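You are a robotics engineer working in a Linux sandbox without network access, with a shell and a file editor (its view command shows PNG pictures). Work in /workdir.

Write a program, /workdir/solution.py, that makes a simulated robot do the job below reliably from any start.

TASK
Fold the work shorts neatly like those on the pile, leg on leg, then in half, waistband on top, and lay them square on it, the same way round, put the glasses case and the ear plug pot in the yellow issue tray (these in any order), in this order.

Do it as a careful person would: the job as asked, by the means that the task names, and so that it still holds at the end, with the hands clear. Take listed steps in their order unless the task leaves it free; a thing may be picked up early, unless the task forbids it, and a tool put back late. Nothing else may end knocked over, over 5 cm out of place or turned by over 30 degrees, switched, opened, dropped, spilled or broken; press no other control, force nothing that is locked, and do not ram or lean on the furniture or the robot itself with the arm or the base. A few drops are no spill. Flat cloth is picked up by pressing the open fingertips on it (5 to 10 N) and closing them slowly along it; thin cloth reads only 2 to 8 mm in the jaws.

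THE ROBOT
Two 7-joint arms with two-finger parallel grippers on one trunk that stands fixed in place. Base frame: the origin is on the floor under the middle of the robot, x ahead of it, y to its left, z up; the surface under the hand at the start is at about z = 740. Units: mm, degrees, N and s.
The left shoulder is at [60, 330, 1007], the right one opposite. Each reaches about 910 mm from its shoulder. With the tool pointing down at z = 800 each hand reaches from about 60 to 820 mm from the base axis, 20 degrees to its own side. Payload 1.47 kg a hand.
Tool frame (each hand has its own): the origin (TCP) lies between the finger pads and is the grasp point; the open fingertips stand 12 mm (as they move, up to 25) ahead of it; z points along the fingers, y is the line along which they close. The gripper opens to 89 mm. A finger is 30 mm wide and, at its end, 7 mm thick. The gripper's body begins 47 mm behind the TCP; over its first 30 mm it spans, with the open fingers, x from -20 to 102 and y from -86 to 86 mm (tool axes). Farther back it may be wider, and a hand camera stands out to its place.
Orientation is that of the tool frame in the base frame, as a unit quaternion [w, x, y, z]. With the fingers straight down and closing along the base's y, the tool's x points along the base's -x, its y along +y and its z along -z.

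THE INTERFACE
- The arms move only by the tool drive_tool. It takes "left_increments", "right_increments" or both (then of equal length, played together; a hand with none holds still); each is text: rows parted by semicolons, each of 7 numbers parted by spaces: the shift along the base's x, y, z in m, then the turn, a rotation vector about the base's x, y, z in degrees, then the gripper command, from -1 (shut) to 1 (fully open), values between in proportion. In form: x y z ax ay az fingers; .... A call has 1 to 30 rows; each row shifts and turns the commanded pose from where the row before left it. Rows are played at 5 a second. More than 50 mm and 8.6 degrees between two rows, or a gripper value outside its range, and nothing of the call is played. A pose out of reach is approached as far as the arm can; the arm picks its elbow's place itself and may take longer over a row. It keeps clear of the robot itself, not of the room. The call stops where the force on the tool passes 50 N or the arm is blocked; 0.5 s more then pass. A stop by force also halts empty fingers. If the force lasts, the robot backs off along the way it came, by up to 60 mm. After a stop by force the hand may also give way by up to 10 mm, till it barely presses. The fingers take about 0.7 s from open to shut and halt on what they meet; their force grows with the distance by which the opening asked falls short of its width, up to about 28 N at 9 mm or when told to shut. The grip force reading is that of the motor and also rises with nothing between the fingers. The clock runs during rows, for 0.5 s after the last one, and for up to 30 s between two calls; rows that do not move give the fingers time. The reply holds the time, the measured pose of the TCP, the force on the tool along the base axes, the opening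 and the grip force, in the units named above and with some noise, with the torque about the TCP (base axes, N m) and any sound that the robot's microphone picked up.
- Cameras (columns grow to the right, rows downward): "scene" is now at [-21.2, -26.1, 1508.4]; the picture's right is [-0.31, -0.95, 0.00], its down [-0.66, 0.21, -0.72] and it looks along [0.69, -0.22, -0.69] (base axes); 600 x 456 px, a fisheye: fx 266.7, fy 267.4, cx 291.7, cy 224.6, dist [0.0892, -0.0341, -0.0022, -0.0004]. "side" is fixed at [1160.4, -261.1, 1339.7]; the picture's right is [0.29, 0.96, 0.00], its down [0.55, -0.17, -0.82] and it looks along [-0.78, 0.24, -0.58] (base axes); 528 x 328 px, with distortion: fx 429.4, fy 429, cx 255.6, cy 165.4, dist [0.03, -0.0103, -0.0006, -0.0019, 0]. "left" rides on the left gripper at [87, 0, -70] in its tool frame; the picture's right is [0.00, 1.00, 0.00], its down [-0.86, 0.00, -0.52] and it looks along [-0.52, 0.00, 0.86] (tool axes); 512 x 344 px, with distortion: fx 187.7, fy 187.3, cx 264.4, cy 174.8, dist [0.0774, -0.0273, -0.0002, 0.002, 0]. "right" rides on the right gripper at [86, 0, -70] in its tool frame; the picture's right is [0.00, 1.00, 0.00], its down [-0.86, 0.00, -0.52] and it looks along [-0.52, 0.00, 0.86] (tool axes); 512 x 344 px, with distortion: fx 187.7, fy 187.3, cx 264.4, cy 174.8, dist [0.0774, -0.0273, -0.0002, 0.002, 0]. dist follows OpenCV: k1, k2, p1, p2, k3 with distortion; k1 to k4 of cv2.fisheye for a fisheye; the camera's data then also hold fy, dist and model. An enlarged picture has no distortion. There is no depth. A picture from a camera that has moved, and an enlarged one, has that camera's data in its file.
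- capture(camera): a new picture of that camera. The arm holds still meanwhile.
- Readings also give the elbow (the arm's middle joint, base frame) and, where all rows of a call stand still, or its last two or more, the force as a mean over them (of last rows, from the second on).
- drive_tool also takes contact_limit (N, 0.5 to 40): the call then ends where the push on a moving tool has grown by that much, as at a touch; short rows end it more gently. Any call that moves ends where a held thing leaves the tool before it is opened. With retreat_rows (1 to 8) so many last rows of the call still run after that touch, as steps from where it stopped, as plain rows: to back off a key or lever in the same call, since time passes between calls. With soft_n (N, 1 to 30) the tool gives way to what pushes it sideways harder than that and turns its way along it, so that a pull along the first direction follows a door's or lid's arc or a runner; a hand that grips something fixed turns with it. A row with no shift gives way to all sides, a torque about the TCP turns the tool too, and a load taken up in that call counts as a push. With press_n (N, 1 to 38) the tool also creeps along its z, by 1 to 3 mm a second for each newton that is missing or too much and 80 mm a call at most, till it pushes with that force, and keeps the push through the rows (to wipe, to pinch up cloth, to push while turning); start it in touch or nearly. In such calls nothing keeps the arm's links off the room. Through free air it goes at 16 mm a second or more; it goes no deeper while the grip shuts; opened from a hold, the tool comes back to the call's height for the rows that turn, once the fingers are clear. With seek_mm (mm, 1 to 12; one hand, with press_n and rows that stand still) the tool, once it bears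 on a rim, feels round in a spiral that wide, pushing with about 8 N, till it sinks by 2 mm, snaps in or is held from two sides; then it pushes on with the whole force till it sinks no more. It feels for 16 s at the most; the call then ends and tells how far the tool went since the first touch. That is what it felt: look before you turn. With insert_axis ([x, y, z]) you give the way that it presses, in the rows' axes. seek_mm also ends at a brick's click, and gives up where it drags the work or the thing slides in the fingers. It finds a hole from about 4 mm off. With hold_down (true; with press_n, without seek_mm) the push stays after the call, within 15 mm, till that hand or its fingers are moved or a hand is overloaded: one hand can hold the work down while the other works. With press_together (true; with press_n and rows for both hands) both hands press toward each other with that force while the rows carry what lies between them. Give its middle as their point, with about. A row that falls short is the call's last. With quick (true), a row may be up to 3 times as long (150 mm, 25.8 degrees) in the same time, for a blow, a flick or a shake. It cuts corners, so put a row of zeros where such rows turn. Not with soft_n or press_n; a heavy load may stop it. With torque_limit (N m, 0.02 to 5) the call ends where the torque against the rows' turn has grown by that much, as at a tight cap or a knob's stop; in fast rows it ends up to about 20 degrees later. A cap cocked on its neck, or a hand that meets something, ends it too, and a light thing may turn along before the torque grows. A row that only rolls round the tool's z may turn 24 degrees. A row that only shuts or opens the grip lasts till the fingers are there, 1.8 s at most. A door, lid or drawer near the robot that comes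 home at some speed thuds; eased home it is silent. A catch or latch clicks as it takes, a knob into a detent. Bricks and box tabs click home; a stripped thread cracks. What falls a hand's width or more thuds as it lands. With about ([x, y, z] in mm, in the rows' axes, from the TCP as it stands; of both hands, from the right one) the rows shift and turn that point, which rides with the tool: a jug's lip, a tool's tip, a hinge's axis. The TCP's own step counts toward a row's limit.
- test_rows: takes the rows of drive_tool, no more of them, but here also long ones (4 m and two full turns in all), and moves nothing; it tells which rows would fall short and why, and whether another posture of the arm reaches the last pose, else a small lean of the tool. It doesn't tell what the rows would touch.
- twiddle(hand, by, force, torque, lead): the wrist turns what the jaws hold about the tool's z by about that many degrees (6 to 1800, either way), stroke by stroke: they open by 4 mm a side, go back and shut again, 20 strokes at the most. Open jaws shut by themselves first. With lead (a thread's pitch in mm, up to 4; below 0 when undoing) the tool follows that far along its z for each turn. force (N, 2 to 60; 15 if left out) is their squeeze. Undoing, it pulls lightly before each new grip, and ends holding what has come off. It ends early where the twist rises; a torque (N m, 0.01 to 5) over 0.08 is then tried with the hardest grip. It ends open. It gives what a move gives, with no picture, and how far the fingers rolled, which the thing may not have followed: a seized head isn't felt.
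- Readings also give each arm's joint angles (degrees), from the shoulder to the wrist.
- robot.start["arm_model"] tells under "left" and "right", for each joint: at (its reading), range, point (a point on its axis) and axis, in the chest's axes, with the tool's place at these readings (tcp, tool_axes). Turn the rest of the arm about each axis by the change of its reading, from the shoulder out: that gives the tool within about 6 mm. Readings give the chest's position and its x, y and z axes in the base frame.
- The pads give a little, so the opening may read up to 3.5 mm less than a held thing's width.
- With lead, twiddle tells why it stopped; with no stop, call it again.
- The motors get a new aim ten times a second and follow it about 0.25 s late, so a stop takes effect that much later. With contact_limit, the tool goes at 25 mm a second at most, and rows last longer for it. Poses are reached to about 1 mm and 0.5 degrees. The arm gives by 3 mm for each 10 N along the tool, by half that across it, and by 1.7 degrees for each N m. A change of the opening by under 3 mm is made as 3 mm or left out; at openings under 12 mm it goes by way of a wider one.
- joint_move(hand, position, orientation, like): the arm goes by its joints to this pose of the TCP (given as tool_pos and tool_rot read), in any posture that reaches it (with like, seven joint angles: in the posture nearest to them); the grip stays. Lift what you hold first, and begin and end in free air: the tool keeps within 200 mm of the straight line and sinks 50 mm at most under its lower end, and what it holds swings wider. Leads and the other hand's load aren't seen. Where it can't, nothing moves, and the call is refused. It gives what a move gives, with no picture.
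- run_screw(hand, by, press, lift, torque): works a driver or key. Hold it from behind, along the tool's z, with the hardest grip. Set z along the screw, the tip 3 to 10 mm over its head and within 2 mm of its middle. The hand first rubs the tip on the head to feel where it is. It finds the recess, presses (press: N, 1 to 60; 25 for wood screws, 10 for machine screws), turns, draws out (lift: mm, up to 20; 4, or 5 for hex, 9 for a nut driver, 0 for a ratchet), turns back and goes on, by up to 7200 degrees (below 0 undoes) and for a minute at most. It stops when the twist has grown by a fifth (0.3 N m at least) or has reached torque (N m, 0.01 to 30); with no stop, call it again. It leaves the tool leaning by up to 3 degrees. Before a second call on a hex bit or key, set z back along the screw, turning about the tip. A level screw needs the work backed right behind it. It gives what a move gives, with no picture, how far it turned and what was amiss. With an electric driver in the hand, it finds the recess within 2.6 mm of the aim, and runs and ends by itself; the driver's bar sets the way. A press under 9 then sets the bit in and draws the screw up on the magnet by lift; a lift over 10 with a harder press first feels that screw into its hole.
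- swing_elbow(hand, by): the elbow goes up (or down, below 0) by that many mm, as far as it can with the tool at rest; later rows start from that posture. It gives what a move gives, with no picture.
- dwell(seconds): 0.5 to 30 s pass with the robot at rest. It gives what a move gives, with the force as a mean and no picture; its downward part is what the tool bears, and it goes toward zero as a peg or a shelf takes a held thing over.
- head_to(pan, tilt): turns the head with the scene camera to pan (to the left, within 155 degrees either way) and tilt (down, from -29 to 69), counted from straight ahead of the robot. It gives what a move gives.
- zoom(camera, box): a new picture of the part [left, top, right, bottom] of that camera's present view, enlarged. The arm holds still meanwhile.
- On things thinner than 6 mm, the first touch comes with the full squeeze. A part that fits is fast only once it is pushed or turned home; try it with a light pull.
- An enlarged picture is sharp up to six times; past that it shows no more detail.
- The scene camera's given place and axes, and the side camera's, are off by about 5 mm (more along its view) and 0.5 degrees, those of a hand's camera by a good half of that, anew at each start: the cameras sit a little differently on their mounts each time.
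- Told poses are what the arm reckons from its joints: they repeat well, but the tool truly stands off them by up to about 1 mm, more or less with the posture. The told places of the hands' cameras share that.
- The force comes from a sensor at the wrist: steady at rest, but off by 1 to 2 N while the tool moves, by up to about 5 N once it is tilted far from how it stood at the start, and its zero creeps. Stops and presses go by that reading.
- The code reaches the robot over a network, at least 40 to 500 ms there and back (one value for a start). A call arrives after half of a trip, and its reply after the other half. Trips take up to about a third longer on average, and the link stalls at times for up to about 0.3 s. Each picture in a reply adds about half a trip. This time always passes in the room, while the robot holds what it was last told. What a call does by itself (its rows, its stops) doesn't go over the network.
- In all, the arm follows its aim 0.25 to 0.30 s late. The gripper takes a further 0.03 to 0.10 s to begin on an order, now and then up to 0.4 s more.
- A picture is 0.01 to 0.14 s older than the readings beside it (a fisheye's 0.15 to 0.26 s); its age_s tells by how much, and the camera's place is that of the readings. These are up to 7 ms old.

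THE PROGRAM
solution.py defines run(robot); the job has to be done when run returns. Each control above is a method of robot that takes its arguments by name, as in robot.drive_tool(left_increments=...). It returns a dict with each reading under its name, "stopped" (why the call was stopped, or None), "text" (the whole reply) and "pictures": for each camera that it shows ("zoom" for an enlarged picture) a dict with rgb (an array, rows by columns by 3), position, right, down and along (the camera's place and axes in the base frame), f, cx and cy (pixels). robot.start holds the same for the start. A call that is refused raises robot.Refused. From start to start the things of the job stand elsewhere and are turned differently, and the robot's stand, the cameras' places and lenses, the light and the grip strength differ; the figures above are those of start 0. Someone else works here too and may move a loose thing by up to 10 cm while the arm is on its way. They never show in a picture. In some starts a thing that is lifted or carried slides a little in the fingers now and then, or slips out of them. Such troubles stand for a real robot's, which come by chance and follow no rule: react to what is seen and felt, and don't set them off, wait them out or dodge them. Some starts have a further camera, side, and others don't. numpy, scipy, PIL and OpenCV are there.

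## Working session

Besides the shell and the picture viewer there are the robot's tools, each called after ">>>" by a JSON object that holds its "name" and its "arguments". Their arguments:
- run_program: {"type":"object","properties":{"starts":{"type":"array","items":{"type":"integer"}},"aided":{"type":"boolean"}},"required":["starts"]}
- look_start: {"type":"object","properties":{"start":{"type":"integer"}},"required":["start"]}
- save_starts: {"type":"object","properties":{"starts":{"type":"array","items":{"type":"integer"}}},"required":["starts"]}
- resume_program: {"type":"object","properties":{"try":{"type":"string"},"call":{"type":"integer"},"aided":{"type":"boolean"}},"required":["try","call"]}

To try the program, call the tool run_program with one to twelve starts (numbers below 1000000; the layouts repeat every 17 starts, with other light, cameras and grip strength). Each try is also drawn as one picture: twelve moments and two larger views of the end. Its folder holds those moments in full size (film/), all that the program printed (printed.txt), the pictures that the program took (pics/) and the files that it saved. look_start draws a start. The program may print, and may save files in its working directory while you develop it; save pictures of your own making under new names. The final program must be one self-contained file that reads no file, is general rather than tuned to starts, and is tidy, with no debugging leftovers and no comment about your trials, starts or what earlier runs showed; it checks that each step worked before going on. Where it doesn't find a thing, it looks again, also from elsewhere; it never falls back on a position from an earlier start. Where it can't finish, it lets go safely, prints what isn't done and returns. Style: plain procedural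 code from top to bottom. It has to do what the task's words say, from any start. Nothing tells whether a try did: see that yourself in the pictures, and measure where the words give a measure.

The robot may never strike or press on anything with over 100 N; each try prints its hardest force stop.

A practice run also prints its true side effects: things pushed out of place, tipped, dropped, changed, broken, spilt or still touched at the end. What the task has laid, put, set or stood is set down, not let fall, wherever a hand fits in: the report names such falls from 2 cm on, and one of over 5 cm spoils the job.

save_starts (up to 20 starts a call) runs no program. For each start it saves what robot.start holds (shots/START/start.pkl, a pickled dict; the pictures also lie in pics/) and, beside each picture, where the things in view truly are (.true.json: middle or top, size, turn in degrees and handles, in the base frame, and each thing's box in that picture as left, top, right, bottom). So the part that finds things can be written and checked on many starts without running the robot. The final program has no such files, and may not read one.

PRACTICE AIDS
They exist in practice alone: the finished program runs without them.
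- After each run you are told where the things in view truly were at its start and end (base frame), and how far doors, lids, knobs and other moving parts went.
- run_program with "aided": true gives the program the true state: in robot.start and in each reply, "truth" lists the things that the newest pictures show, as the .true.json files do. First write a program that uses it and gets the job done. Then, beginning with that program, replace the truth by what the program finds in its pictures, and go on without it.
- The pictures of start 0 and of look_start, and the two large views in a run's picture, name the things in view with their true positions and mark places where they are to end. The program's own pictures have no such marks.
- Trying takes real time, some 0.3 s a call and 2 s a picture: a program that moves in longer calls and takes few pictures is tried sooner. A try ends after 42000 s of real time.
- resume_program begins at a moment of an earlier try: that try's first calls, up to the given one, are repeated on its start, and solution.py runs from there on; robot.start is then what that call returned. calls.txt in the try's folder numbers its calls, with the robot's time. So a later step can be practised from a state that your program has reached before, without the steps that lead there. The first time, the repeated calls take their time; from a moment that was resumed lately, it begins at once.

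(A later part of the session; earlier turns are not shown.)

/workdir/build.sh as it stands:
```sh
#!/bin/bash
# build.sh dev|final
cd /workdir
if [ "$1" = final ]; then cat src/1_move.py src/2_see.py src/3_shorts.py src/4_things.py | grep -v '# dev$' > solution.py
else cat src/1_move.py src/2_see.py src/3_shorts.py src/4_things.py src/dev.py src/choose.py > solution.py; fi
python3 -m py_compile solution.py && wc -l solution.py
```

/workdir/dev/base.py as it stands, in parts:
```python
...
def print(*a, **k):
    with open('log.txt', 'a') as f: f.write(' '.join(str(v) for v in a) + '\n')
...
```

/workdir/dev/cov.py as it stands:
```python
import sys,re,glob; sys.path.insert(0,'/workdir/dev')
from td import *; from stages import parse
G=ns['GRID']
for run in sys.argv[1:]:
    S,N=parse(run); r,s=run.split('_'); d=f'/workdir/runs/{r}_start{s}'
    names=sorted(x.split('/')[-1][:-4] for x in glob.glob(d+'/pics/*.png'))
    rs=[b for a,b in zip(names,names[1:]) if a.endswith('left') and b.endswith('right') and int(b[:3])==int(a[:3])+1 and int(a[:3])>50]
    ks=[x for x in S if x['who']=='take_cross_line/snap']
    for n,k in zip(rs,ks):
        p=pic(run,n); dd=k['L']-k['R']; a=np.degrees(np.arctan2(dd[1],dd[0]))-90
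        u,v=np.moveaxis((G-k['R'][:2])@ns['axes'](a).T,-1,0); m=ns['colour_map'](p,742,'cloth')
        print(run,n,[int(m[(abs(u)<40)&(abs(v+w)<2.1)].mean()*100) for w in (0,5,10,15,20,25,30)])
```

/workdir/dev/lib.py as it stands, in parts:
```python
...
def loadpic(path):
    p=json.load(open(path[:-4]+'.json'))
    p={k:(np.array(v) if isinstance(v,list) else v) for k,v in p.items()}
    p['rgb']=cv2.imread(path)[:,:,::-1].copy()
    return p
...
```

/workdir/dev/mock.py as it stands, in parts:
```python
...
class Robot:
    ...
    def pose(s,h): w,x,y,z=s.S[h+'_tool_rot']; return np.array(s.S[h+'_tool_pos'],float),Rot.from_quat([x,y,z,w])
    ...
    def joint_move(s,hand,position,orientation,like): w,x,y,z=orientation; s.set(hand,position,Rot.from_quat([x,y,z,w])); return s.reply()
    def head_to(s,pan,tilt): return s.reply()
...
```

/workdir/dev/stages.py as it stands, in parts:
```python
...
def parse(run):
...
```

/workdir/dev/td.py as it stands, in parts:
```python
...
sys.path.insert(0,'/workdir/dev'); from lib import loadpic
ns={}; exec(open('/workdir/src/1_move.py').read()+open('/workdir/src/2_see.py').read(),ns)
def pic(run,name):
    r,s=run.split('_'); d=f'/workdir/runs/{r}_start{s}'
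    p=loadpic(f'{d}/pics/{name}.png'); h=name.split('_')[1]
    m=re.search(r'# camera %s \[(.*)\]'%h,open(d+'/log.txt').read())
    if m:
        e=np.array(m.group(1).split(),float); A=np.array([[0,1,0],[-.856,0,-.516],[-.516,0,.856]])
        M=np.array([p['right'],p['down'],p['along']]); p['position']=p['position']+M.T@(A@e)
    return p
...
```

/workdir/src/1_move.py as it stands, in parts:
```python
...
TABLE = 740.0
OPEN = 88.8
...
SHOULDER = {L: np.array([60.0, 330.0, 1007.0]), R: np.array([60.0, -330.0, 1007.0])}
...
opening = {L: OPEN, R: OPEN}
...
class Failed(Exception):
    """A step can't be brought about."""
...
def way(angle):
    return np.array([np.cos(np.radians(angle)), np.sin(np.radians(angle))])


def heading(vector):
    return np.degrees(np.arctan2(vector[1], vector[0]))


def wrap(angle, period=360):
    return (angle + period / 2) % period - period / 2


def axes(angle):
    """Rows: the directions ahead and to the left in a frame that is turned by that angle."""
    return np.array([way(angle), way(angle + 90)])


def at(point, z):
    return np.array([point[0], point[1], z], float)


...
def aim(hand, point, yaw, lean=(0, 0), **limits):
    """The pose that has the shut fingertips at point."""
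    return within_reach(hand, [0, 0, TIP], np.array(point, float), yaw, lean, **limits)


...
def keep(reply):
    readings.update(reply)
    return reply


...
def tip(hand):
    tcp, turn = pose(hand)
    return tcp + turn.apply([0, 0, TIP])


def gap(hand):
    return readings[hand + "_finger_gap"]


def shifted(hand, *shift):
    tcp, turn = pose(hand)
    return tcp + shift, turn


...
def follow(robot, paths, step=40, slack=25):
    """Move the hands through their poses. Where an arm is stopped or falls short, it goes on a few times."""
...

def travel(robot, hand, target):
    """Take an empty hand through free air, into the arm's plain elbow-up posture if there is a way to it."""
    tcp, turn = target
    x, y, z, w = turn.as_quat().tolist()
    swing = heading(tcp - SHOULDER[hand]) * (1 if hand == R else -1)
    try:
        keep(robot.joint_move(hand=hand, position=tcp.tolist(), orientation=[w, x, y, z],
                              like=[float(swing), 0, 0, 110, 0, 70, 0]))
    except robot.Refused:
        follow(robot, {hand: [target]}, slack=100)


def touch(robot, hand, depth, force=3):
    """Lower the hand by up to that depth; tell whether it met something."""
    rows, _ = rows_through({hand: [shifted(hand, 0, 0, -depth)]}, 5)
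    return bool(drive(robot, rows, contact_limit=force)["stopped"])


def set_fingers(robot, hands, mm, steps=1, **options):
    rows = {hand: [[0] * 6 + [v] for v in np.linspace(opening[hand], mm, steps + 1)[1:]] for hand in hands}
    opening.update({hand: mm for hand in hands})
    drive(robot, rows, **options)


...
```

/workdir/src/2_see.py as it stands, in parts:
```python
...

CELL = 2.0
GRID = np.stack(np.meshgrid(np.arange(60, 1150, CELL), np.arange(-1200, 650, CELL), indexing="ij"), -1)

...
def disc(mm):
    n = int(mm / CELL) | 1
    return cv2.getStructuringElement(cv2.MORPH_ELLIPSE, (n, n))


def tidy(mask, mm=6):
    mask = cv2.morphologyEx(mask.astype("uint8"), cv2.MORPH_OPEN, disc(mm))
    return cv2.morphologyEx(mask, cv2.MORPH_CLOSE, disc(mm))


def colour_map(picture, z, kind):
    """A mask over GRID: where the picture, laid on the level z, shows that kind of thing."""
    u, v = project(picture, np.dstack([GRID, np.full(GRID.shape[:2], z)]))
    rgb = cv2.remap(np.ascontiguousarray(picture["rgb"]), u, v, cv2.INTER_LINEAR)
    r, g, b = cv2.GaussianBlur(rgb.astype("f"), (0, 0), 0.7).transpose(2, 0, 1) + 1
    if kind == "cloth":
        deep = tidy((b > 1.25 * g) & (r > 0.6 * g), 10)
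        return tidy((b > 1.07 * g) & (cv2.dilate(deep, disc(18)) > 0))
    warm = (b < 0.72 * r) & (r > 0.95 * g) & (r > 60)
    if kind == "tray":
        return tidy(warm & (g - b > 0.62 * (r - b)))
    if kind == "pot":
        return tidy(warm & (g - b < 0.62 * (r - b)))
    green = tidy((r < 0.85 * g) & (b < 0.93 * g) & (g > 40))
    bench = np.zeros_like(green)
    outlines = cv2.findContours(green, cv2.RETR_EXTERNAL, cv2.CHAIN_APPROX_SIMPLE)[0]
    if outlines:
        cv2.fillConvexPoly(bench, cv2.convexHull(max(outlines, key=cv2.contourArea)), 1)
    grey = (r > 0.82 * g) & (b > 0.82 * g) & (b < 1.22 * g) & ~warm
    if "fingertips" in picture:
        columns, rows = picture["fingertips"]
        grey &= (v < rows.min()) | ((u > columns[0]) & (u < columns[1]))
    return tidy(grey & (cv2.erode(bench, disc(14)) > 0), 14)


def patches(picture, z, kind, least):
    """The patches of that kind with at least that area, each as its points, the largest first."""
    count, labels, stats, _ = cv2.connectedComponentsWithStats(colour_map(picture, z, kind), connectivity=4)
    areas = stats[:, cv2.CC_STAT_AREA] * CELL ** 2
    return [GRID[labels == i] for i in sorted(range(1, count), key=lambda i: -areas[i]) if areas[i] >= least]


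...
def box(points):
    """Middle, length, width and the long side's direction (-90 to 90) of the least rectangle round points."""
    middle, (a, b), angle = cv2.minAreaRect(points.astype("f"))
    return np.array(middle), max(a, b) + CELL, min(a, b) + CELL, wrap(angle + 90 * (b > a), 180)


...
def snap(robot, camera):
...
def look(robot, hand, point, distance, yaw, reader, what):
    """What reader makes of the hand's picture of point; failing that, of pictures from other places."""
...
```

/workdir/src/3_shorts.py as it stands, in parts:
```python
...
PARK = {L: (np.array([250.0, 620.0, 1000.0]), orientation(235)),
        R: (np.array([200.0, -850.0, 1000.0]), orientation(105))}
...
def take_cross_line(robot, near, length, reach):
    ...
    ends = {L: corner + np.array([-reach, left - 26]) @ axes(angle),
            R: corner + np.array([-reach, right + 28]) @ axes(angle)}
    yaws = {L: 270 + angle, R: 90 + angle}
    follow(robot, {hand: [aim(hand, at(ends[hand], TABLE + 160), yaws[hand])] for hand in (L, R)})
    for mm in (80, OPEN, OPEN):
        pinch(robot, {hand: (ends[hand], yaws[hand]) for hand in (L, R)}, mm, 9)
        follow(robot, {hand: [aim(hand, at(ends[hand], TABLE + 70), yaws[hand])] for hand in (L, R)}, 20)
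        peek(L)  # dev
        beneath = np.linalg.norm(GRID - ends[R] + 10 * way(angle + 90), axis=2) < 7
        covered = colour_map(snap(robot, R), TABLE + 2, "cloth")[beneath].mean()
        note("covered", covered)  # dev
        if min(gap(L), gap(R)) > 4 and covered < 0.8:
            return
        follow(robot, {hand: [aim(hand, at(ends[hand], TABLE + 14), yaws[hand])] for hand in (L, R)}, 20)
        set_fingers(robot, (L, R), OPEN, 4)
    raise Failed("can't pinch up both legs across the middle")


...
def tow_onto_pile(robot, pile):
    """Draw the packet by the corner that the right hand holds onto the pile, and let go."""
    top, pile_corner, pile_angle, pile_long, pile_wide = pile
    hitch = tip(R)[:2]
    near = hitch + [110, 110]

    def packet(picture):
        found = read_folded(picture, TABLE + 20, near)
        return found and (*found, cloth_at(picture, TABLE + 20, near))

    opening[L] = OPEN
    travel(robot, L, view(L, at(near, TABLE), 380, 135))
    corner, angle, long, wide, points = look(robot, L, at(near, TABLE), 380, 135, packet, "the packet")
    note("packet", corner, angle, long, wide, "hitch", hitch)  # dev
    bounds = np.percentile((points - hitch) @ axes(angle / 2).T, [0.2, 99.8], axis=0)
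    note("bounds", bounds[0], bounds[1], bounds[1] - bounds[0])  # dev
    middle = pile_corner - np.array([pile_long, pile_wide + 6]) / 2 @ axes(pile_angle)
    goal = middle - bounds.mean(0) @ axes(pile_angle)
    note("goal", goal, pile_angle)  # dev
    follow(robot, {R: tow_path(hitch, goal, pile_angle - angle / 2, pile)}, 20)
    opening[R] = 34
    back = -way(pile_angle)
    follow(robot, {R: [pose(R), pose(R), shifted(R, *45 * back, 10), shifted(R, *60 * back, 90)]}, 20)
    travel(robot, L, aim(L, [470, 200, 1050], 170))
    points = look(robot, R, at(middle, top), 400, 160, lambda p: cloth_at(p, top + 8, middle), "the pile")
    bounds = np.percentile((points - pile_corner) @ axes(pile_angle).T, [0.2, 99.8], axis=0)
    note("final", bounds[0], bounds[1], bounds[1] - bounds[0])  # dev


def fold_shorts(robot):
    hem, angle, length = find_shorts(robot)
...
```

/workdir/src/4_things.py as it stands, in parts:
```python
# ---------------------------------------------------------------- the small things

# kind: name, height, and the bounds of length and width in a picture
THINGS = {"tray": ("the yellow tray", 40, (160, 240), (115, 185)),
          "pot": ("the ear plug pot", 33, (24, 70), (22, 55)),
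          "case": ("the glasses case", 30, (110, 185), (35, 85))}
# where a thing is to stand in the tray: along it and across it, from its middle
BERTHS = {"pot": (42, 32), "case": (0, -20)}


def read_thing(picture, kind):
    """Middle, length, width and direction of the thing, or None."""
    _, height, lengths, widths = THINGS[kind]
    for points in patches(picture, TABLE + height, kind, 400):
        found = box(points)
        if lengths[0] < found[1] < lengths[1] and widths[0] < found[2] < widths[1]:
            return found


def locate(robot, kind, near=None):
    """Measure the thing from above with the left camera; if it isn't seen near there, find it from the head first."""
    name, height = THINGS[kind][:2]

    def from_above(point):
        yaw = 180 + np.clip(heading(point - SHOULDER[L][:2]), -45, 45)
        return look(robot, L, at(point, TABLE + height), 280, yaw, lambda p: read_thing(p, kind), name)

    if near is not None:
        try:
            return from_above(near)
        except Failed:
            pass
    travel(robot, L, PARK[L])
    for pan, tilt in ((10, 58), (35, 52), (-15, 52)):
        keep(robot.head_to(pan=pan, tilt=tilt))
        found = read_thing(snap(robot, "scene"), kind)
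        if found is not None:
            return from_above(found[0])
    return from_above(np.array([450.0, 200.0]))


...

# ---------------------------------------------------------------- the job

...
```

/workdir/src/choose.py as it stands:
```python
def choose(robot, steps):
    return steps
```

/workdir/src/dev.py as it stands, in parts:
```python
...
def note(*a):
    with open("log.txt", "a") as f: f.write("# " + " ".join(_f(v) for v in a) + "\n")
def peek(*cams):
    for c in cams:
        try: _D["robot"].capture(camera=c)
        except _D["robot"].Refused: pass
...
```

```bash
cd /workdir && python3 - <<'EOF'
p='src/1_move.py'; s=open(p).read()
a=s.index("def travel"); b=s.index("def touch")
s=s[:a]+'''def plain_posture(hand, tcp, turn):
    """Roughly the joint angles that reach a pose with the elbow up."""
    wrist = tcp - turn.apply([0, 0, 247]) - SHOULDER[hand]
    out = np.hypot(*wrist[:2]) - 76
    bend = np.degrees(np.arccos(min(np.hypot(out, wrist[2]) / 649, 1)))
    lift, elbow = 80 - heading([out, wrist[2]]) - bend, 23 + 2 * bend
    swing, roll = heading(wrist), wrap(heading(wrist) - heading(turn.apply([1, 0, 0])))
    side = 1 if hand == R else -1
    return [float(angle) for angle in (side * swing, lift, 0, elbow, 0, 180 - lift - elbow, side * roll)]


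def travel(robot, hand, target):
    """Take an empty hand through free air, into the arm's plain posture if there is a way to it."""
    tcp, turn = target
    x, y, z, w = turn.as_quat().tolist()
    try:
        keep(robot.joint_move(hand=hand, position=tcp.tolist(), orientation=[w, x, y, z],
                              like=plain_posture(hand, tcp, turn)))
    except robot.Refused:
        follow(robot, {hand: [target]}, slack=100)


'''+s[b:]
open(p,'w').write(s)

p='src/3_shorts.py'; s=open(p).read()
s=s.replace("""        beneath = np.linalg.norm(GRID - ends[R] + 10 * way(angle + 90), axis=2) < 7
""","""        beneath = np.all(abs((GRID - ends[R]) @ axes(angle).T + [0, 9]) < [40, 4], axis=2)
""").replace("covered < 0.8:","covered < 0.88:")
s=s.replace("axes(angle / 2).T","axes(0.7 * angle).T").replace("pile_angle - angle / 2, pile","pile_angle - 0.7 * angle, pile").replace("pile_wide + 6]","pile_wide + 12]")
open(p,'w').write(s)

p='src/2_see.py'; s=open(p).read()
a=s.index("    warm = (b < 0.72"); b=s.index("def patches")
s=s[:a]+'''    warm = (b < 0.78 * r) & (r > 0.95 * g) & (r > 60)
    if kind == "tray":
        return tidy(warm & (g - b > 0.62 * (r - b)))
    green = tidy((r < 0.9 * g) & (b < 0.96 * g) & (g > 40))
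    outlines = cv2.findContours(green, cv2.RETR_EXTERNAL, cv2.CHAIN_APPROX_SIMPLE)[0]
    if not outlines:
        return green
    bench = cv2.fillConvexPoly(np.zeros_like(green), cv2.convexHull(max(outlines, key=cv2.contourArea)), 1)
    on_bench = cv2.erode(bench, disc(14)) > 0
    if kind == "pot":
        return tidy(on_bench & warm & (g - b < 0.62 * (r - b)))
    if kind == "glaring pot":
        return tidy(on_bench & warm)
    grey = (r > 0.82 * g) & (b > 0.82 * g) & (b < 1.22 * g) & ~warm & (g < 0.8 * np.median(g[green > 0]))
    if "fingertips" in picture:
        columns, rows = picture["fingertips"]
        grey &= (v < rows.min()) | ((u > columns[0]) & (u < columns[1]))
    return tidy(on_bench & grey, 14)


'''+s[b:]
open(p,'w').write(s)
EOF
cat > dev/tt.py <<'EOF'
# robustness of the thing readers under gain / colour cast
import sys,re,glob; sys.path.insert(0,'/workdir/dev')
from td import *
exec(open('/workdir/src/4_things.py').read(),ns)
np.set_printoptions(precision=0,suppress=True,linewidth=200)
def vary(p,gain):
    q=dict(p); lin=(p['rgb']/255.)**2.2*np.array(gain); q['rgb']=(np.clip(lin,0,1)**(1/2.2)*255).astype('uint8'); return q
def tips(p):
    A=np.array([[0,1,0],[-.856,0,-.516],[-.516,0,.856]]); M=np.array([p['right'],p['down'],p['along']]); Q=M.T@A
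    tcp=p['position']-Q@[87,0,-70]; p['fingertips']=ns['project'](p,tcp+np.array([[20,-40,12],[20,40,12]])@Q.T)
GAINS=[(1,1,1),(.4,.4,.4),(2,2,2),(3.2,3.2,3.2),(1.25,1,.8),(.8,1,1.25)]
if __name__=='__main__':
  for run in sys.argv[1:]:
    r,s=run.split('_'); d=f'/workdir/runs/{r}_start{s}'
    names=sorted(x.split('/')[-1][:-4] for x in glob.glob(d+'/pics/*.png'))
    k=max(i for i,n in enumerate(names) if n.endswith('right')); names=names[k+1:]
    sc=[i for i,n in enumerate(names) if n.endswith('scene')]
    out=run
    for kind,i in zip(('tray','case','pot'),sc):
        for n in (names[i],names[i+1]):
            p=pic(run,n)
            if n.endswith('left'): tips(p)
            res=[ns['read_thing'](vary(p,g),kind) for g in GAINS]; ref=next((x for x in res if x),None)
            out+=' | %s %s '%(kind[0],n[4])+','.join('-' if x is None else '%d'%np.linalg.norm(x[0]-ref[0]) for x in res)
    print(out, 'bench',np.median(p['rgb'][40:160,150:360].reshape(-1,3),0))
EOF
python3 - <<'EOF'
p='/workdir/src/4_things.py'; s=open(p).read()
s=s.replace("""    for points in patches(picture, TABLE + height, kind, 400):
        found = box(points)
        if lengths[0] < found[1] < lengths[1] and widths[0] < found[2] < widths[1]:
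            return found
""","""    for colour in (kind, "glaring pot") if kind == "pot" else (kind,):
        for points in patches(picture, TABLE + height, colour, 400):
            found = box(points)
            if lengths[0] < found[1] < lengths[1] and widths[0] < found[2] < widths[1]:
                return found
""")
open(p,'w').write(s)
EOF
python3 dev/tt.py 017_{31,22,29,17,24,26,27,32,33}
```

```text
017_31 | t s 0,0,0,1,0,1 | t l 0,0,0,0,1,1 | c s 0,1,0,0,2,2 | c l 0,1,1,1,0,1 | p s 0,0,1,0,1,1 | p l 0,0,1,1,1,1 bench [ 94. 143. 112.]
017_22 | t s 0,0,0,0,1,1 | t l 0,1,0,0,1,0 | c s 0,0,0,0,0,0 | c l 0,0,0,0,0,0 | p s 0,0,2,2,1,1 | p l 0,0,0,0,0,0 bench [119. 180. 129.]
017_29 | t s 0,1,0,0,0,0 | t l 0,0,1,1,1,1 | c s 0,0,0,0,0,0 | c l 0,0,0,0,-,0 | p s 0,0,1,1,1,0 | p l 0,0,1,1,0,0 bench [107. 149. 112.]
017_17 | t s 0,0,0,1,0,1 | t l 0,0,0,1,1,1 | c s 0,0,0,0,-,0 | c l 0,0,0,0,-,0 | p s 0,0,1,2,1,0 | p l 0,1,0,1,105,0 bench [124. 168. 112.]
017_24 | t s 0,0,0,1,1,1 | t l 0,0,0,3,0,0 | c s 0,0,0,0,-,0 | c l 0,0,0,0,-,0 | p s 0,0,1,0,0,0 | p l 0,0,0,1,0,0 bench [123. 188. 149.]
017_26 | t s 0,1,1,0,0,0 | t l 0,0,2,0,0,2 | c s 0,0,0,0,7,1 | c l 0,0,-,-,0,0 | p s 0,0,7,2,1,1 | p l 0,0,-,-,0,280 bench [188. 255. 219.]
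017_27 | t s 0,3,1,1,0,1 | t l 0,0,1,3,0,0 | c s 0,0,0,0,1,1 | c l 0,0,0,0,0,0 | p s 0,0,1,1,2,1 | p l 0,0,0,-,2,1 bench [128. 196. 163.]
017_32 | t s 0,3,1,2,0,7 | t l 0,0,1,5,1,2 | c s -,-,-,-,0,- | c s -,-,-,-,0,- | p s 0,0,3,0,1,- | p s 0,0,1,0,1,- bench [ 51. 136. 131.]
017_33 | t s 0,6,1,0,0,0 | t l 0,1,0,0,1,1 | c s 0,0,0,0,2,- | c l 0,0,0,0,2,- | p s 0,0,1,0,2,0 | p l 0,0,0,1,1,0 bench [ 99. 160. 137.]
```

```bash
cd /workdir && cat > dev/wb.py <<'EOF'
import sys,glob; sys.path.insert(0,'/workdir/dev')
from td import *
np.set_printoptions(precision=2,suppress=True,linewidth=200)
G=ns['GRID'][::3,::3]; out={}
for f in sorted(glob.glob('/workdir/runs/017*/pics/*.png')):
    if 'side' in f: continue
    p=loadpic(f); u,v=ns['project'](p,np.dstack([G,np.full(G.shape[:2],745)]))
    rgb=cv2.remap(p['rgb'],u,v,cv2.INTER_LINEAR).astype('f')+1; r,g,b=rgb.transpose(2,0,1)
    m=(r<0.9*g)&(b<1.0*g)&(g>40)
    if m.sum()<200: print('few',f[-35:],m.sum()); continue
    c=np.median(rgb[m],0); out.setdefault((f.split('/')[3][9:],f[-9:-4].strip('_0123456789')),[]).append([c[0]/c[1],c[2]/c[1],c[1]])
for cam in ('scene','left','right'):
    print(cam,' '.join('%s:%.2f/%.2f/%d-%d'%(k[0],*np.median(v,0)[:2],np.min(v,0)[2],np.max(v,0)[2]) for k,v in out.items() if k[1]==cam))
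EOF
python3 dev/wb.py
```

```text
scene 17:0.65/0.76/161-176 20:0.65/0.78/168-176 22:0.56/0.76/154-163 23:0.59/0.79/116-137 24:0.62/0.75/151-169 26:0.65/0.78/147-156 27:0.62/0.80/137-151 28:0.63/0.75/161-173 29:0.58/0.78/140-144 31:0.61/0.78/158-159 32:0.49/0.90/148-154 33:0.56/0.83/148-158
left 17:0.69/0.74/115-185 20:0.65/0.79/142-186 22:0.64/0.80/115-171 23:0.60/0.82/119-164 24:0.64/0.78/131-211 26:0.65/0.82/206-256 27:0.63/0.82/130-199 28:0.62/0.74/150-190 29:0.68/0.74/142-167 31:0.61/0.79/126-155 32:0.61/0.84/124-192 33:0.62/0.86/125-165
right 17:0.63/0.76/144-169 20:0.62/0.80/153-178 22:0.60/0.76/137-167 23:0.61/0.81/151-167 24:0.60/0.79/158-182 26:0.62/0.80/144-161 27:0.60/0.83/149-176 28:0.61/0.76/166-193 29:0.61/0.76/132-152 31:0.64/0.75/128-152 32:0.61/0.84/134-153 33:0.58/0.82/138-160
```

```bash
cd /workdir && python3 - <<'EOF'
p='src/2_see.py'; s=open(p).read()
s=s.replace("""    r, g, b = cv2.GaussianBlur(rgb.astype("f"), (0, 0), 0.7).transpose(2, 0, 1) + 1
""","""    r, g, b = balanced(cv2.GaussianBlur(rgb.astype("f"), (0, 0), 0.7) + 1).transpose(2, 0, 1)
""")
s=s.replace('''def colour_map(''','''def balanced(rgb):
    """The colours freed of the camera's cast and brightness, by way of the green bench top."""
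    r, g, b = rgb.transpose(2, 0, 1)
    bench = rgb[(r < 0.9 * g) & (b < 1.05 * g) & (g > 40)]
    return rgb * (BENCH_COLOUR / np.median(bench[::7], 0)) if len(bench) > 2000 else rgb


def colour_map(''')
s=s.replace("CELL = 2.0\n","BENCH_COLOUR = np.array([99, 160, 126], \"f\")\nCELL = 2.0\n")
s=s.replace("grey = (r > 0.82 * g) & (b > 0.82 * g) & (b < 1.22 * g) & ~warm & (g < 0.8 * np.median(g[green > 0]))","grey = (r > 0.78 * g) & (b > 0.8 * g) & (b < 1.25 * g) & ~warm & (g < 135)")
open(p,'w').write(s)
EOF
python3 dev/tt.py 017_{31,22,29,17,24,26,27,32,33} | sed 's/bench.*//'
cat > dev/tc.py <<'EOF'
# robustness of the cloth readers under gain / colour cast
import sys; sys.path.insert(0,'/workdir/dev')
from tt import *; from stages import parse
for run in sys.argv[1:]:
    S,N=parse(run); r,s=run.split('_'); d=f'/workdir/runs/{r}_start{s}'
    names=sorted(x.split('/')[-1][:-4] for x in glob.glob(d+'/pics/*.png') if '/000' not in x and 'side' not in x)
    hem,a,l=np.array(N['shorts'][:2]),N['shorts'][2],N['shorts'][3]; W=ns['way']
    jobs=[('shorts',0,lambda p:ns['read_shorts'](p)),('hem',3,lambda p:ns['read_hem'](p,hem,a)),('waist',5,lambda p:ns['read_waist'](p,hem+l*W(a),a)),
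      ('pile',7,lambda p:ns['read_folded'](p,N['pile'][0],np.array(N['pile'][1:3])-130)),('piece',8,lambda p:ns['read_folded'](p,752,np.array(N['piece'][:2])-[200,100])),('packet',11,lambda p:ns['read_folded'](p,760,np.array(N['packet'][:2])-130))]
    out=run
    for key,i,f in jobs:
        p=pic(run,names[i]); ref=np.array(N[key][1:] if key=='pile' else N[key]); t=[]
        for g in GAINS:
            try: x=f(vary(p,g))
            except ns['Failed']: x=None
            if x is None: t.append('-')
            else: x=np.hstack(x); t.append('%d'%abs(x-ref[:len(x)]).max())
        out+=' | %s %s'%(key,','.join(t))
    print(out)
EOF
python3 dev/tc.py 017_{31,22,29,17,24,26,27,32,33}
```

```text
017_31 | t s 0,0,0,1,0,0 | t l 0,0,0,0,0,0 | c s 0,1,0,1,0,0 | c l 0,0,0,0,0,0 | p s 0,0,2,1,0,0 | p l 0,0,7,1,0,0 
017_22 | t s 0,0,0,1,0,0 | t l 0,0,0,1,0,0 | c s 0,0,0,0,0,0 | c l 0,0,0,0,0,0 | p s 0,0,1,2,0,0 | p l 0,0,0,-,0,0 
017_29 | t s 0,0,0,0,0,0 | t l 0,0,1,-,3,0 | c s 0,0,0,0,0,0 | c l 0,0,0,0,0,0 | p s 0,1,1,1,1,0 | p l 0,0,1,-,0,0 
017_17 | t s 0,0,1,-,1,0 | t l 0,0,1,1,1,1 | c s 0,0,0,0,0,0 | c l 0,0,0,187,0,0 | p s 0,0,2,249,0,0 | p l 0,0,109,-,0,0 
017_24 | t s 0,1,0,1,0,0 | t l 0,0,0,-,1,0 | c s 0,0,0,0,0,0 | c l 0,0,0,-,0,0 | p s 0,0,2,1,0,0 | p l 0,0,-,-,0,0 
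017_26 | t s 0,0,0,0,0,0 | t l 0,1,-,-,1,1 | c s 0,0,0,0,0,0 | c l 0,0,-,-,0,0 | p s 0,0,2,2,0,0 | p l 0,0,-,-,-,0 
017_27 | t s 0,1,1,0,0,1 | t l 0,0,0,-,1,0 | c s 0,1,0,0,0,0 | c l 0,0,0,0,0,0 | p s 0,0,1,1,0,0 | p l 0,0,-,-,0,0 
017_32 | t s 0,0,0,1,0,0 | t l 0,0,0,-,0,0 | c s 0,0,0,0,0,0 | c s 0,0,0,0,0,1 | p s 0,0,0,1,0,0 | p s 0,0,0,1,0,0 
017_33 | t s 0,0,1,0,0,0 | t l 0,0,0,0,0,0 | c s 0,1,0,1,1,1 | c l 0,0,0,1,0,0 | p s 0,1,1,1,0,0 | p l 0,0,0,-,0,0 
017_31 | shorts 0,0,0,1,0,0 | hem 0,0,0,0,0,0 | waist 0,0,0,0,0,0 | pile 1,1,1,1,1,0 | piece 0,0,0,0,0,0 | packet 0,0,0,0,0,0
017_22 | shorts 1,1,1,2,0,1 | hem 0,0,0,0,0,0 | waist 0,0,0,0,0,0 | pile 0,0,0,0,0,0 | piece 1,1,1,1,1,1 | packet 0,0,0,0,0,0
017_29 | shorts 0,0,0,0,1,0 | hem 1,1,1,0,1,1 | waist 0,0,0,0,0,0 | pile 0,0,0,0,0,0 | piece 3,2,1,1,1,1 | packet 2,2,2,1,2,2
017_17 | shorts 0,0,1,-,0,1 | hem 1,1,1,1,1,1 | waist 0,0,0,0,0,0 | pile 2,2,2,2,2,2 | piece 2,2,2,2,2,2 | packet 2,1,1,1,2,1
017_24 | shorts 3,2,3,4,3,3 | hem 2,0,2,0,2,2 | waist 0,0,0,0,0,0 | pile 0,0,0,2,0,0 | piece 0,0,0,1,0,0 | packet 0,0,0,3,0,0
017_26 | shorts 0,0,0,0,0,0 | hem 0,0,-,-,0,0 | waist 0,0,0,0,0,0 | pile 0,0,0,1,0,0 | piece 0,0,0,3,0,0 | packet 0,1,-,-,1,1
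017_27 | shorts 3,3,3,3,3,3 | hem 2,0,2,4,2,0 | waist 0,0,0,1,0,0 | pile 1,1,0,4,1,1 | piece 3,3,3,4,3,3 | packet 1,1,1,-,1,1
017_32 | shorts 6,6,6,7,6,6 | hem 1,1,1,1,1,1 | waist 0,0,0,0,0,0 | pile 1,1,1,1,1,1 | piece 6,6,6,6,6,5 | packet 1,1,1,3,1,1
017_33 | shorts 3,3,3,4,3,3 | hem 0,0,0,0,0,0 | waist 1,1,1,1,1,1 | pile 2,2,2,3,2,2 | piece 1,2,1,1,1,1 | packet 1,2,1,2,1,1
```

```bash
cd /workdir && python3 - <<'EOF'
p='src/2_see.py'; s=open(p).read()
a=s.index("def balanced"); b=s.index("def colour_map")
s=s[:a]+'''def balanced(rgb):
    """The colours freed of the camera's cast and brightness, by way of the green bench top, unless that is burnt out."""
    r, g, b = rgb.transpose(2, 0, 1)
    bench = rgb[(r < 0.9 * g) & (b < 1.05 * g) & (g > 40)]
    if len(bench) < 2000:
        return rgb
    seen = np.median(bench[::7], 0)
    return rgb * (BENCH_COLOUR / seen if seen[1] < 250 else 0.6)


'''+s[b:]
open(p,'w').write(s)
EOF
python3 dev/tt.py 017_{31,22,29,17,24,26,27,32,33} | sed 's/bench.*//'; python3 dev/tc.py 017_{17,26,27}
```

```text
017_31 | t s 0,0,0,1,0,0 | t l 0,0,0,0,0,0 | c s 0,1,0,1,0,0 | c l 0,0,0,0,0,0 | p s 0,0,2,1,0,0 | p l 0,0,7,1,0,0 
017_22 | t s 0,0,0,1,0,0 | t l 0,0,0,1,0,0 | c s 0,0,0,1,0,0 | c l 0,0,0,0,0,0 | p s 0,0,1,2,0,0 | p l 0,0,0,0,0,0 
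017_29 | t s 0,0,0,0,0,0 | t l 0,0,1,1,3,0 | c s 0,0,0,0,0,0 | c l 0,0,0,0,0,0 | p s 0,1,1,1,1,0 | p l 0,0,1,0,0,0 
017_17 | t s 0,0,1,1,1,0 | t l 0,0,1,0,1,1 | c s 0,0,0,0,0,0 | c l 0,0,0,0,0,0 | p s 0,0,2,3,0,0 | p l 0,0,109,0,0,0 
017_24 | t s 0,1,0,1,0,0 | t l 0,0,0,2,1,0 | c s 0,0,0,0,0,0 | c l 0,0,0,0,0,0 | p s 0,0,2,0,0,0 | p l 0,0,0,1,0,0 
017_26 | t s 0,0,0,0,0,0 | t l 0,1,2,-,0,2 | c s 0,0,0,0,0,0 | c l 0,0,-,-,0,0 | p s 0,0,2,2,0,0 | p l 0,281,-,-,0,280 
017_27 | t s 0,1,1,0,0,1 | t l 0,0,0,4,1,0 | c s 0,1,0,0,0,0 | c l 0,0,0,0,0,0 | p s 0,0,1,1,0,0 | p l 0,0,0,-,0,0 
017_32 | t s 0,0,0,3,0,0 | t l 0,0,0,5,0,0 | c s 0,0,0,0,0,0 | c s 0,0,0,0,0,1 | p s 0,0,0,2,0,0 | p s 0,0,0,1,0,0 
017_33 | t s 0,0,1,1,0,0 | t l 0,0,0,0,0,0 | c s 0,1,0,1,1,1 | c l 0,0,0,0,0,0 | p s 0,1,1,1,0,0 | p l 0,0,0,1,0,0 
017_17 | shorts 0,0,1,0,0,1 | hem 1,1,1,0,1,1 | waist 0,0,0,0,0,0 | pile 2,2,2,0,2,2 | piece 2,2,2,2,2,2 | packet 2,1,1,0,2,1
017_26 | shorts 0,0,0,0,0,0 | hem 0,0,-,-,1,2 | waist 0,0,0,0,0,0 | pile 0,0,0,0,0,0 | piece 0,0,0,0,0,0 | packet 0,1,14,-,2,2
017_27 | shorts 3,3,3,1,3,3 | hem 2,0,2,0,2,0 | waist 0,0,0,0,0,0 | pile 1,1,0,0,1,1 | piece 3,3,3,0,3,3 | packet 1,1,0,0,1,1
```

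```bash
cd /workdir && python3 - <<'EOF'
p='src/4_things.py'; s=open(p).read()
b=s.index("# ---------------------------------------------------------------- the job")
s='''# ---------------------------------------------------------------- the small things

# kind: name, height, the colours it is sought by, and the bounds of its length and width in a picture
THINGS = {"tray": ("the yellow tray", 40, ["yellow"], (160, 240), (115, 185)),
          "pot": ("the ear plug pot", 33, ["warm", "orange"], (24, 70), (22, 55)),
          "case": ("the glasses case", 30, ["grey"], (110, 185), (35, 85))}
# where a thing is to stand in the tray: along it and across it, from its middle
BERTHS = {"pot": (42, 32), "case": (0, -20)}

last_seen = {}


def read_thing(picture, kind):
    """Middle, length, width and direction of the thing, or None."""
    _, height, colours, lengths, widths = THINGS[kind]
    for colour in colours:
        for points in patches(picture, TABLE + height, colour, 400):
            middle, long, wide, angle = box(points)
            solid = len(points) * CELL ** 2 > 0.6 * long * wide
            if lengths[0] < long < lengths[1] and widths[0] < wide < widths[1] and (solid or kind == "tray"):
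                return middle, long, wide, angle


def search(robot, wanted):
    """Look round with the head till the wanted thing is seen, and note where the things are."""
    travel(robot, L, PARK[L])
    last_seen.pop(wanted, None)
    for pan, tilt in ((10, 58), (35, 52), (-15, 52)):
        keep(robot.head_to(pan=pan, tilt=tilt))
        picture = snap(robot, "scene")
        last_seen.update({kind: found[0] for kind in THINGS if (found := read_thing(picture, kind))})
        if wanted in last_seen:
            return


def locate(robot, kind):
    """Measure the thing from above with the left camera; search for it if it isn't where it was last seen."""
    name, height = THINGS[kind][:2]

    def from_above(point):
        yaw = 180 + np.clip(heading(point - SHOULDER[L][:2]), -45, 45)
        found = look(robot, L, at(point, TABLE + height), 280, yaw, lambda p: read_thing(p, kind), name)
        last_seen[kind] = found[0]
        return found

    if kind in last_seen:
        try:
            return from_above(last_seen[kind])
        except Failed:
            pass
    search(robot, kind)
    return from_above(last_seen.get(kind, SHOULDER[L][:2] + [390, -130]))


def best_grip(kind, thing, others, spread):
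    """Point and yaw of the grip, across the case or any way round the pot, with most room for the fingers."""
    middle = thing[0]
    outward = 180 + heading(middle - SHOULDER[L][:2])
    yaws = [outward + wrap(thing[3] - outward, 180)] if kind == "case" else outward + np.arange(-90, 91, 10)
    fingers = np.array([[-15, -1], [-15, 1], [15, -1], [15, 1]]) * [1, spread / 2 + 12]

    def room(grip):
        point, yaw = grip
        gaps = [np.max(abs((point + fingers @ axes(yaw) - place) @ axes(angle).T) - [long / 2, wide / 2], axis=1)
                for place, long, wide, angle in others]
        return min(np.min(gaps), 12) - 0.02 * abs(yaw - outward) - 0.3 * np.linalg.norm(point - middle)

    return max(((middle + aside * way(yaw + 90), yaw) for yaw in yaws for aside in (0, -5, 5)), key=room)


def pick(robot, kind, thing, others, play):
    """Grip the thing, the fingers opened by that play; return the grip's yaw, or None if they didn't get it."""
    width = min(thing[2], 52)
    point, yaw = best_grip(kind, thing, others, width + play)
    opening[L] = OPEN
    follow(robot, {L: [aim(L, at(point, TABLE + 130), yaw), aim(L, at(point, TABLE + 75), yaw)]})
    again = read_thing(snap(robot, L), kind)
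    note("again", again, point, yaw)  # dev
    if again is not None and np.linalg.norm(again[0] - thing[0]) > 18:
        return None
    opening[L] = width + play
    follow(robot, {L: [aim(L, at(point, TABLE + 48), yaw)] * 2})
    if not touch(robot, L, 45, 6) or tip(L)[2] < TABLE + 16:
        set_fingers(robot, [L], width - 12, 4)
        if width - 9 < gap(L) < width + 14:
            return yaw
        set_fingers(robot, [L], width + play)
    follow(robot, {L: [shifted(L, 0, 0, 80)]})


def set_down(robot):
    """Lower what the left hand holds till it stands, let go and rise."""
    if not touch(robot, L, 60):
        raise Failed("can't feel the tray's floor")
    set_fingers(robot, [L], min(gap(L) + 10, OPEN), 2)
    follow(robot, {L: [pose(L), shifted(L, 0, 0, 90)]}, 20)


def put_in_tray(robot, kind):
    released = False
    for play in (22, 22, 16, 16, 28, 22, 16):
        tray = locate(robot, "tray")
        others = [tray] + ([locate(robot, "case")] if kind == "pot" and not released else [])
        try:
            thing = locate(robot, kind)
        except Failed:
            if released:  # it is nowhere on the bench, and doesn't stand out against the tray
                return
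            raise
        note("found", kind, thing, "tray", tray)  # dev
        if np.all(abs(axes(tray[3]) @ (thing[0] - tray[0])) < [tray[1] / 2 - 20, tray[2] / 2 - 20]):
            return
        yaw = pick(robot, kind, thing, others, play)
        if yaw is None:
            continue
        berth = tray[0] + np.array(BERTHS[kind]) @ axes(tray[3])
        end_yaw = yaw + wrap(tray[3] + 90 * (kind == "pot") - yaw, 180)
        z = tip(L)[2] + THINGS["tray"][1] + 18
        try:
            follow(robot, {L: [aim(L, at(tip(L), z), yaw), aim(L, at(berth, z), end_yaw)]}, 25)
            peek(L)  # dev
            follow(robot, {L: [aim(L, at(berth, z - 15), end_yaw)]})
            set_down(robot)
            released, last_seen[kind] = True, berth
        except Slipped:
            follow(robot, {L: [shifted(L, 0, 0, 60)]})
    raise Failed("can't get " + THINGS[kind][0] + " into the tray")


'''+s[b:]
open(p,'w').write(s)
p='src/2_see.py'; s=open(p).read()
s=s.replace('kind == "tray"','colour == "yellow"').replace('kind == "pot"','colour == "orange"').replace('kind == "glaring pot"','colour == "warm"').replace('kind == "cloth"','colour == "blue"')
s=s.replace('def colour_map(picture, z, kind):','def colour_map(picture, z, colour):').replace("shows that kind of thing","shows that colour")
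s=s.replace('def patches(picture, z, kind, least):','def patches(picture, z, colour, least):').replace("The patches of that kind","The patches of that colour").replace("colour_map(picture, z, kind)","colour_map(picture, z, colour)").replace('"cloth"','"blue"')
open(p,'w').write(s)
p='src/3_shorts.py'; s=open(p).read()
s=s.replace('"cloth"','"blue"')
s=s.replace("""    note("final", bounds[0], bounds[1], bounds[1] - bounds[0])  # dev
""","""    note("final", bounds[0], bounds[1], bounds[1] - bounds[0])  # dev
    if np.abs(bounds + [[pile_long, pile_wide], [0, 0]]).max() > 33:
        raise Failed("the packet doesn't lie square on the pile")
""")
open(p,'w').write(s)
p='dev/cov.py'; s=open(p).read(); open(p,'w').write(s.replace("'cloth'","'blue'"))
EOF
python3 dev/tt.py 017_{31,22,29,17,24,26,27,32,33} | sed 's/bench.*//; s/.*| p s/p s/' | head -9;  ./build.sh dev && python3 dev/mock.py; grep '^#' /tmp/mock/log.txt | cut -c1-200 | tail -7
```

```text
p s 0,0,0,1,0,0 | p l 0,0,0,0,0,0 
p s 0,0,0,0,0,0 | p l 0,0,0,0,0,0 
p s 0,0,0,0,0,0 | p l 0,0,0,1,0,0 
p s 0,0,0,1,0,0 | p l 0,0,110,0,0,0 
p s 0,0,0,1,0,0 | p l 0,0,0,1,0,0 
p s 0,0,0,1,0,0 | p l 0,281,-,-,0,- 
p s 0,0,0,0,0,0 | p l 0,0,0,-,0,0 
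p s 0,0,0,1,0,0 
p s 0,0,0,0,0,0 | p l 0,0,0,1,0,0 
879 solution.py
Done: the shorts lie folded on the pile, and the pot and the case are in the tray.
# final [-282.8 -274.9] [-3.2 17.3] [279.6 292.2]
# found pot ([388.  11.] 36.0 34.0 -90.0) tray ([687.  65.] 172.0 128.0 0.0)
# again ([397.   3.] 32.0 32.0 -90.0) [388.  11.] 135.8
# found pot ([729.  97.] 36.0 36.0 -90.0) tray ([690.  65.] 174.0 128.0 0.0)
# found case ([475.8 130.8] 131.8 46.4 56.3) tray ([690.  65.] 174.0 128.0 0.0)
# again ([482.2 139.8] 124.0 43.6 56.3) [475.8 130.8] 236.3
# found case ([690.  45.] 130.0 44.0 0.0) tray ([690.  65.] 174.0 128.0 0.0)
```

```bash
cd /workdir && sed -i 's/warm = (b < 0.78 \* r) \& (r > 0.95 \* g)/warm = (b < 0.78 * r) \& (r > 0.84 * g)/' src/2_see.py && python3 dev/tt.py 017_{29,17,24,26,27,33} | sed 's/bench.*//';  ./build.sh dev && python3 dev/mock.py
```

```text
017_29 | t s 0,0,0,0,0,0 | t l 0,0,1,0,0,0 | c s 0,0,0,0,0,0 | c l 0,0,0,0,0,0 | p s 0,0,0,0,0,0 | p l 0,0,0,0,0,0 
017_17 | t s 0,0,0,1,0,0 | t l 0,0,1,0,0,0 | c s 0,0,0,0,0,0 | c l 0,0,0,0,0,0 | p s 0,0,0,1,0,0 | p l 0,0,0,1,0,0 
017_24 | t s 0,0,0,1,0,0 | t l 0,0,1,3,0,0 | c s 0,0,0,0,0,0 | c l 0,0,0,0,0,0 | p s 0,0,0,0,0,0 | p l 0,0,0,2,1,0 
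017_26 | t s 0,0,0,0,0,1 | t l 0,0,2,-,0,2 | c s 0,0,0,0,0,0 | c l 0,0,-,-,0,0 | p s 0,0,0,0,0,0 | p l 0,0,-,-,1,- 
017_27 | t s 0,0,0,0,0,0 | t l 0,0,1,5,1,0 | c s 0,1,0,0,0,0 | c l 0,0,0,0,0,0 | p s 0,0,0,0,0,0 | p l 0,0,1,-,0,0 
017_33 | t s 0,0,0,1,0,0 | t l 0,0,1,1,0,0 | c s 0,1,0,1,1,1 | c l 0,0,0,0,0,0 | p s 0,0,0,1,0,0 | p l 0,0,0,1,0,0 
879 solution.py
Done: the shorts lie folded on the pile, and the pot and the case are in the tray.
```

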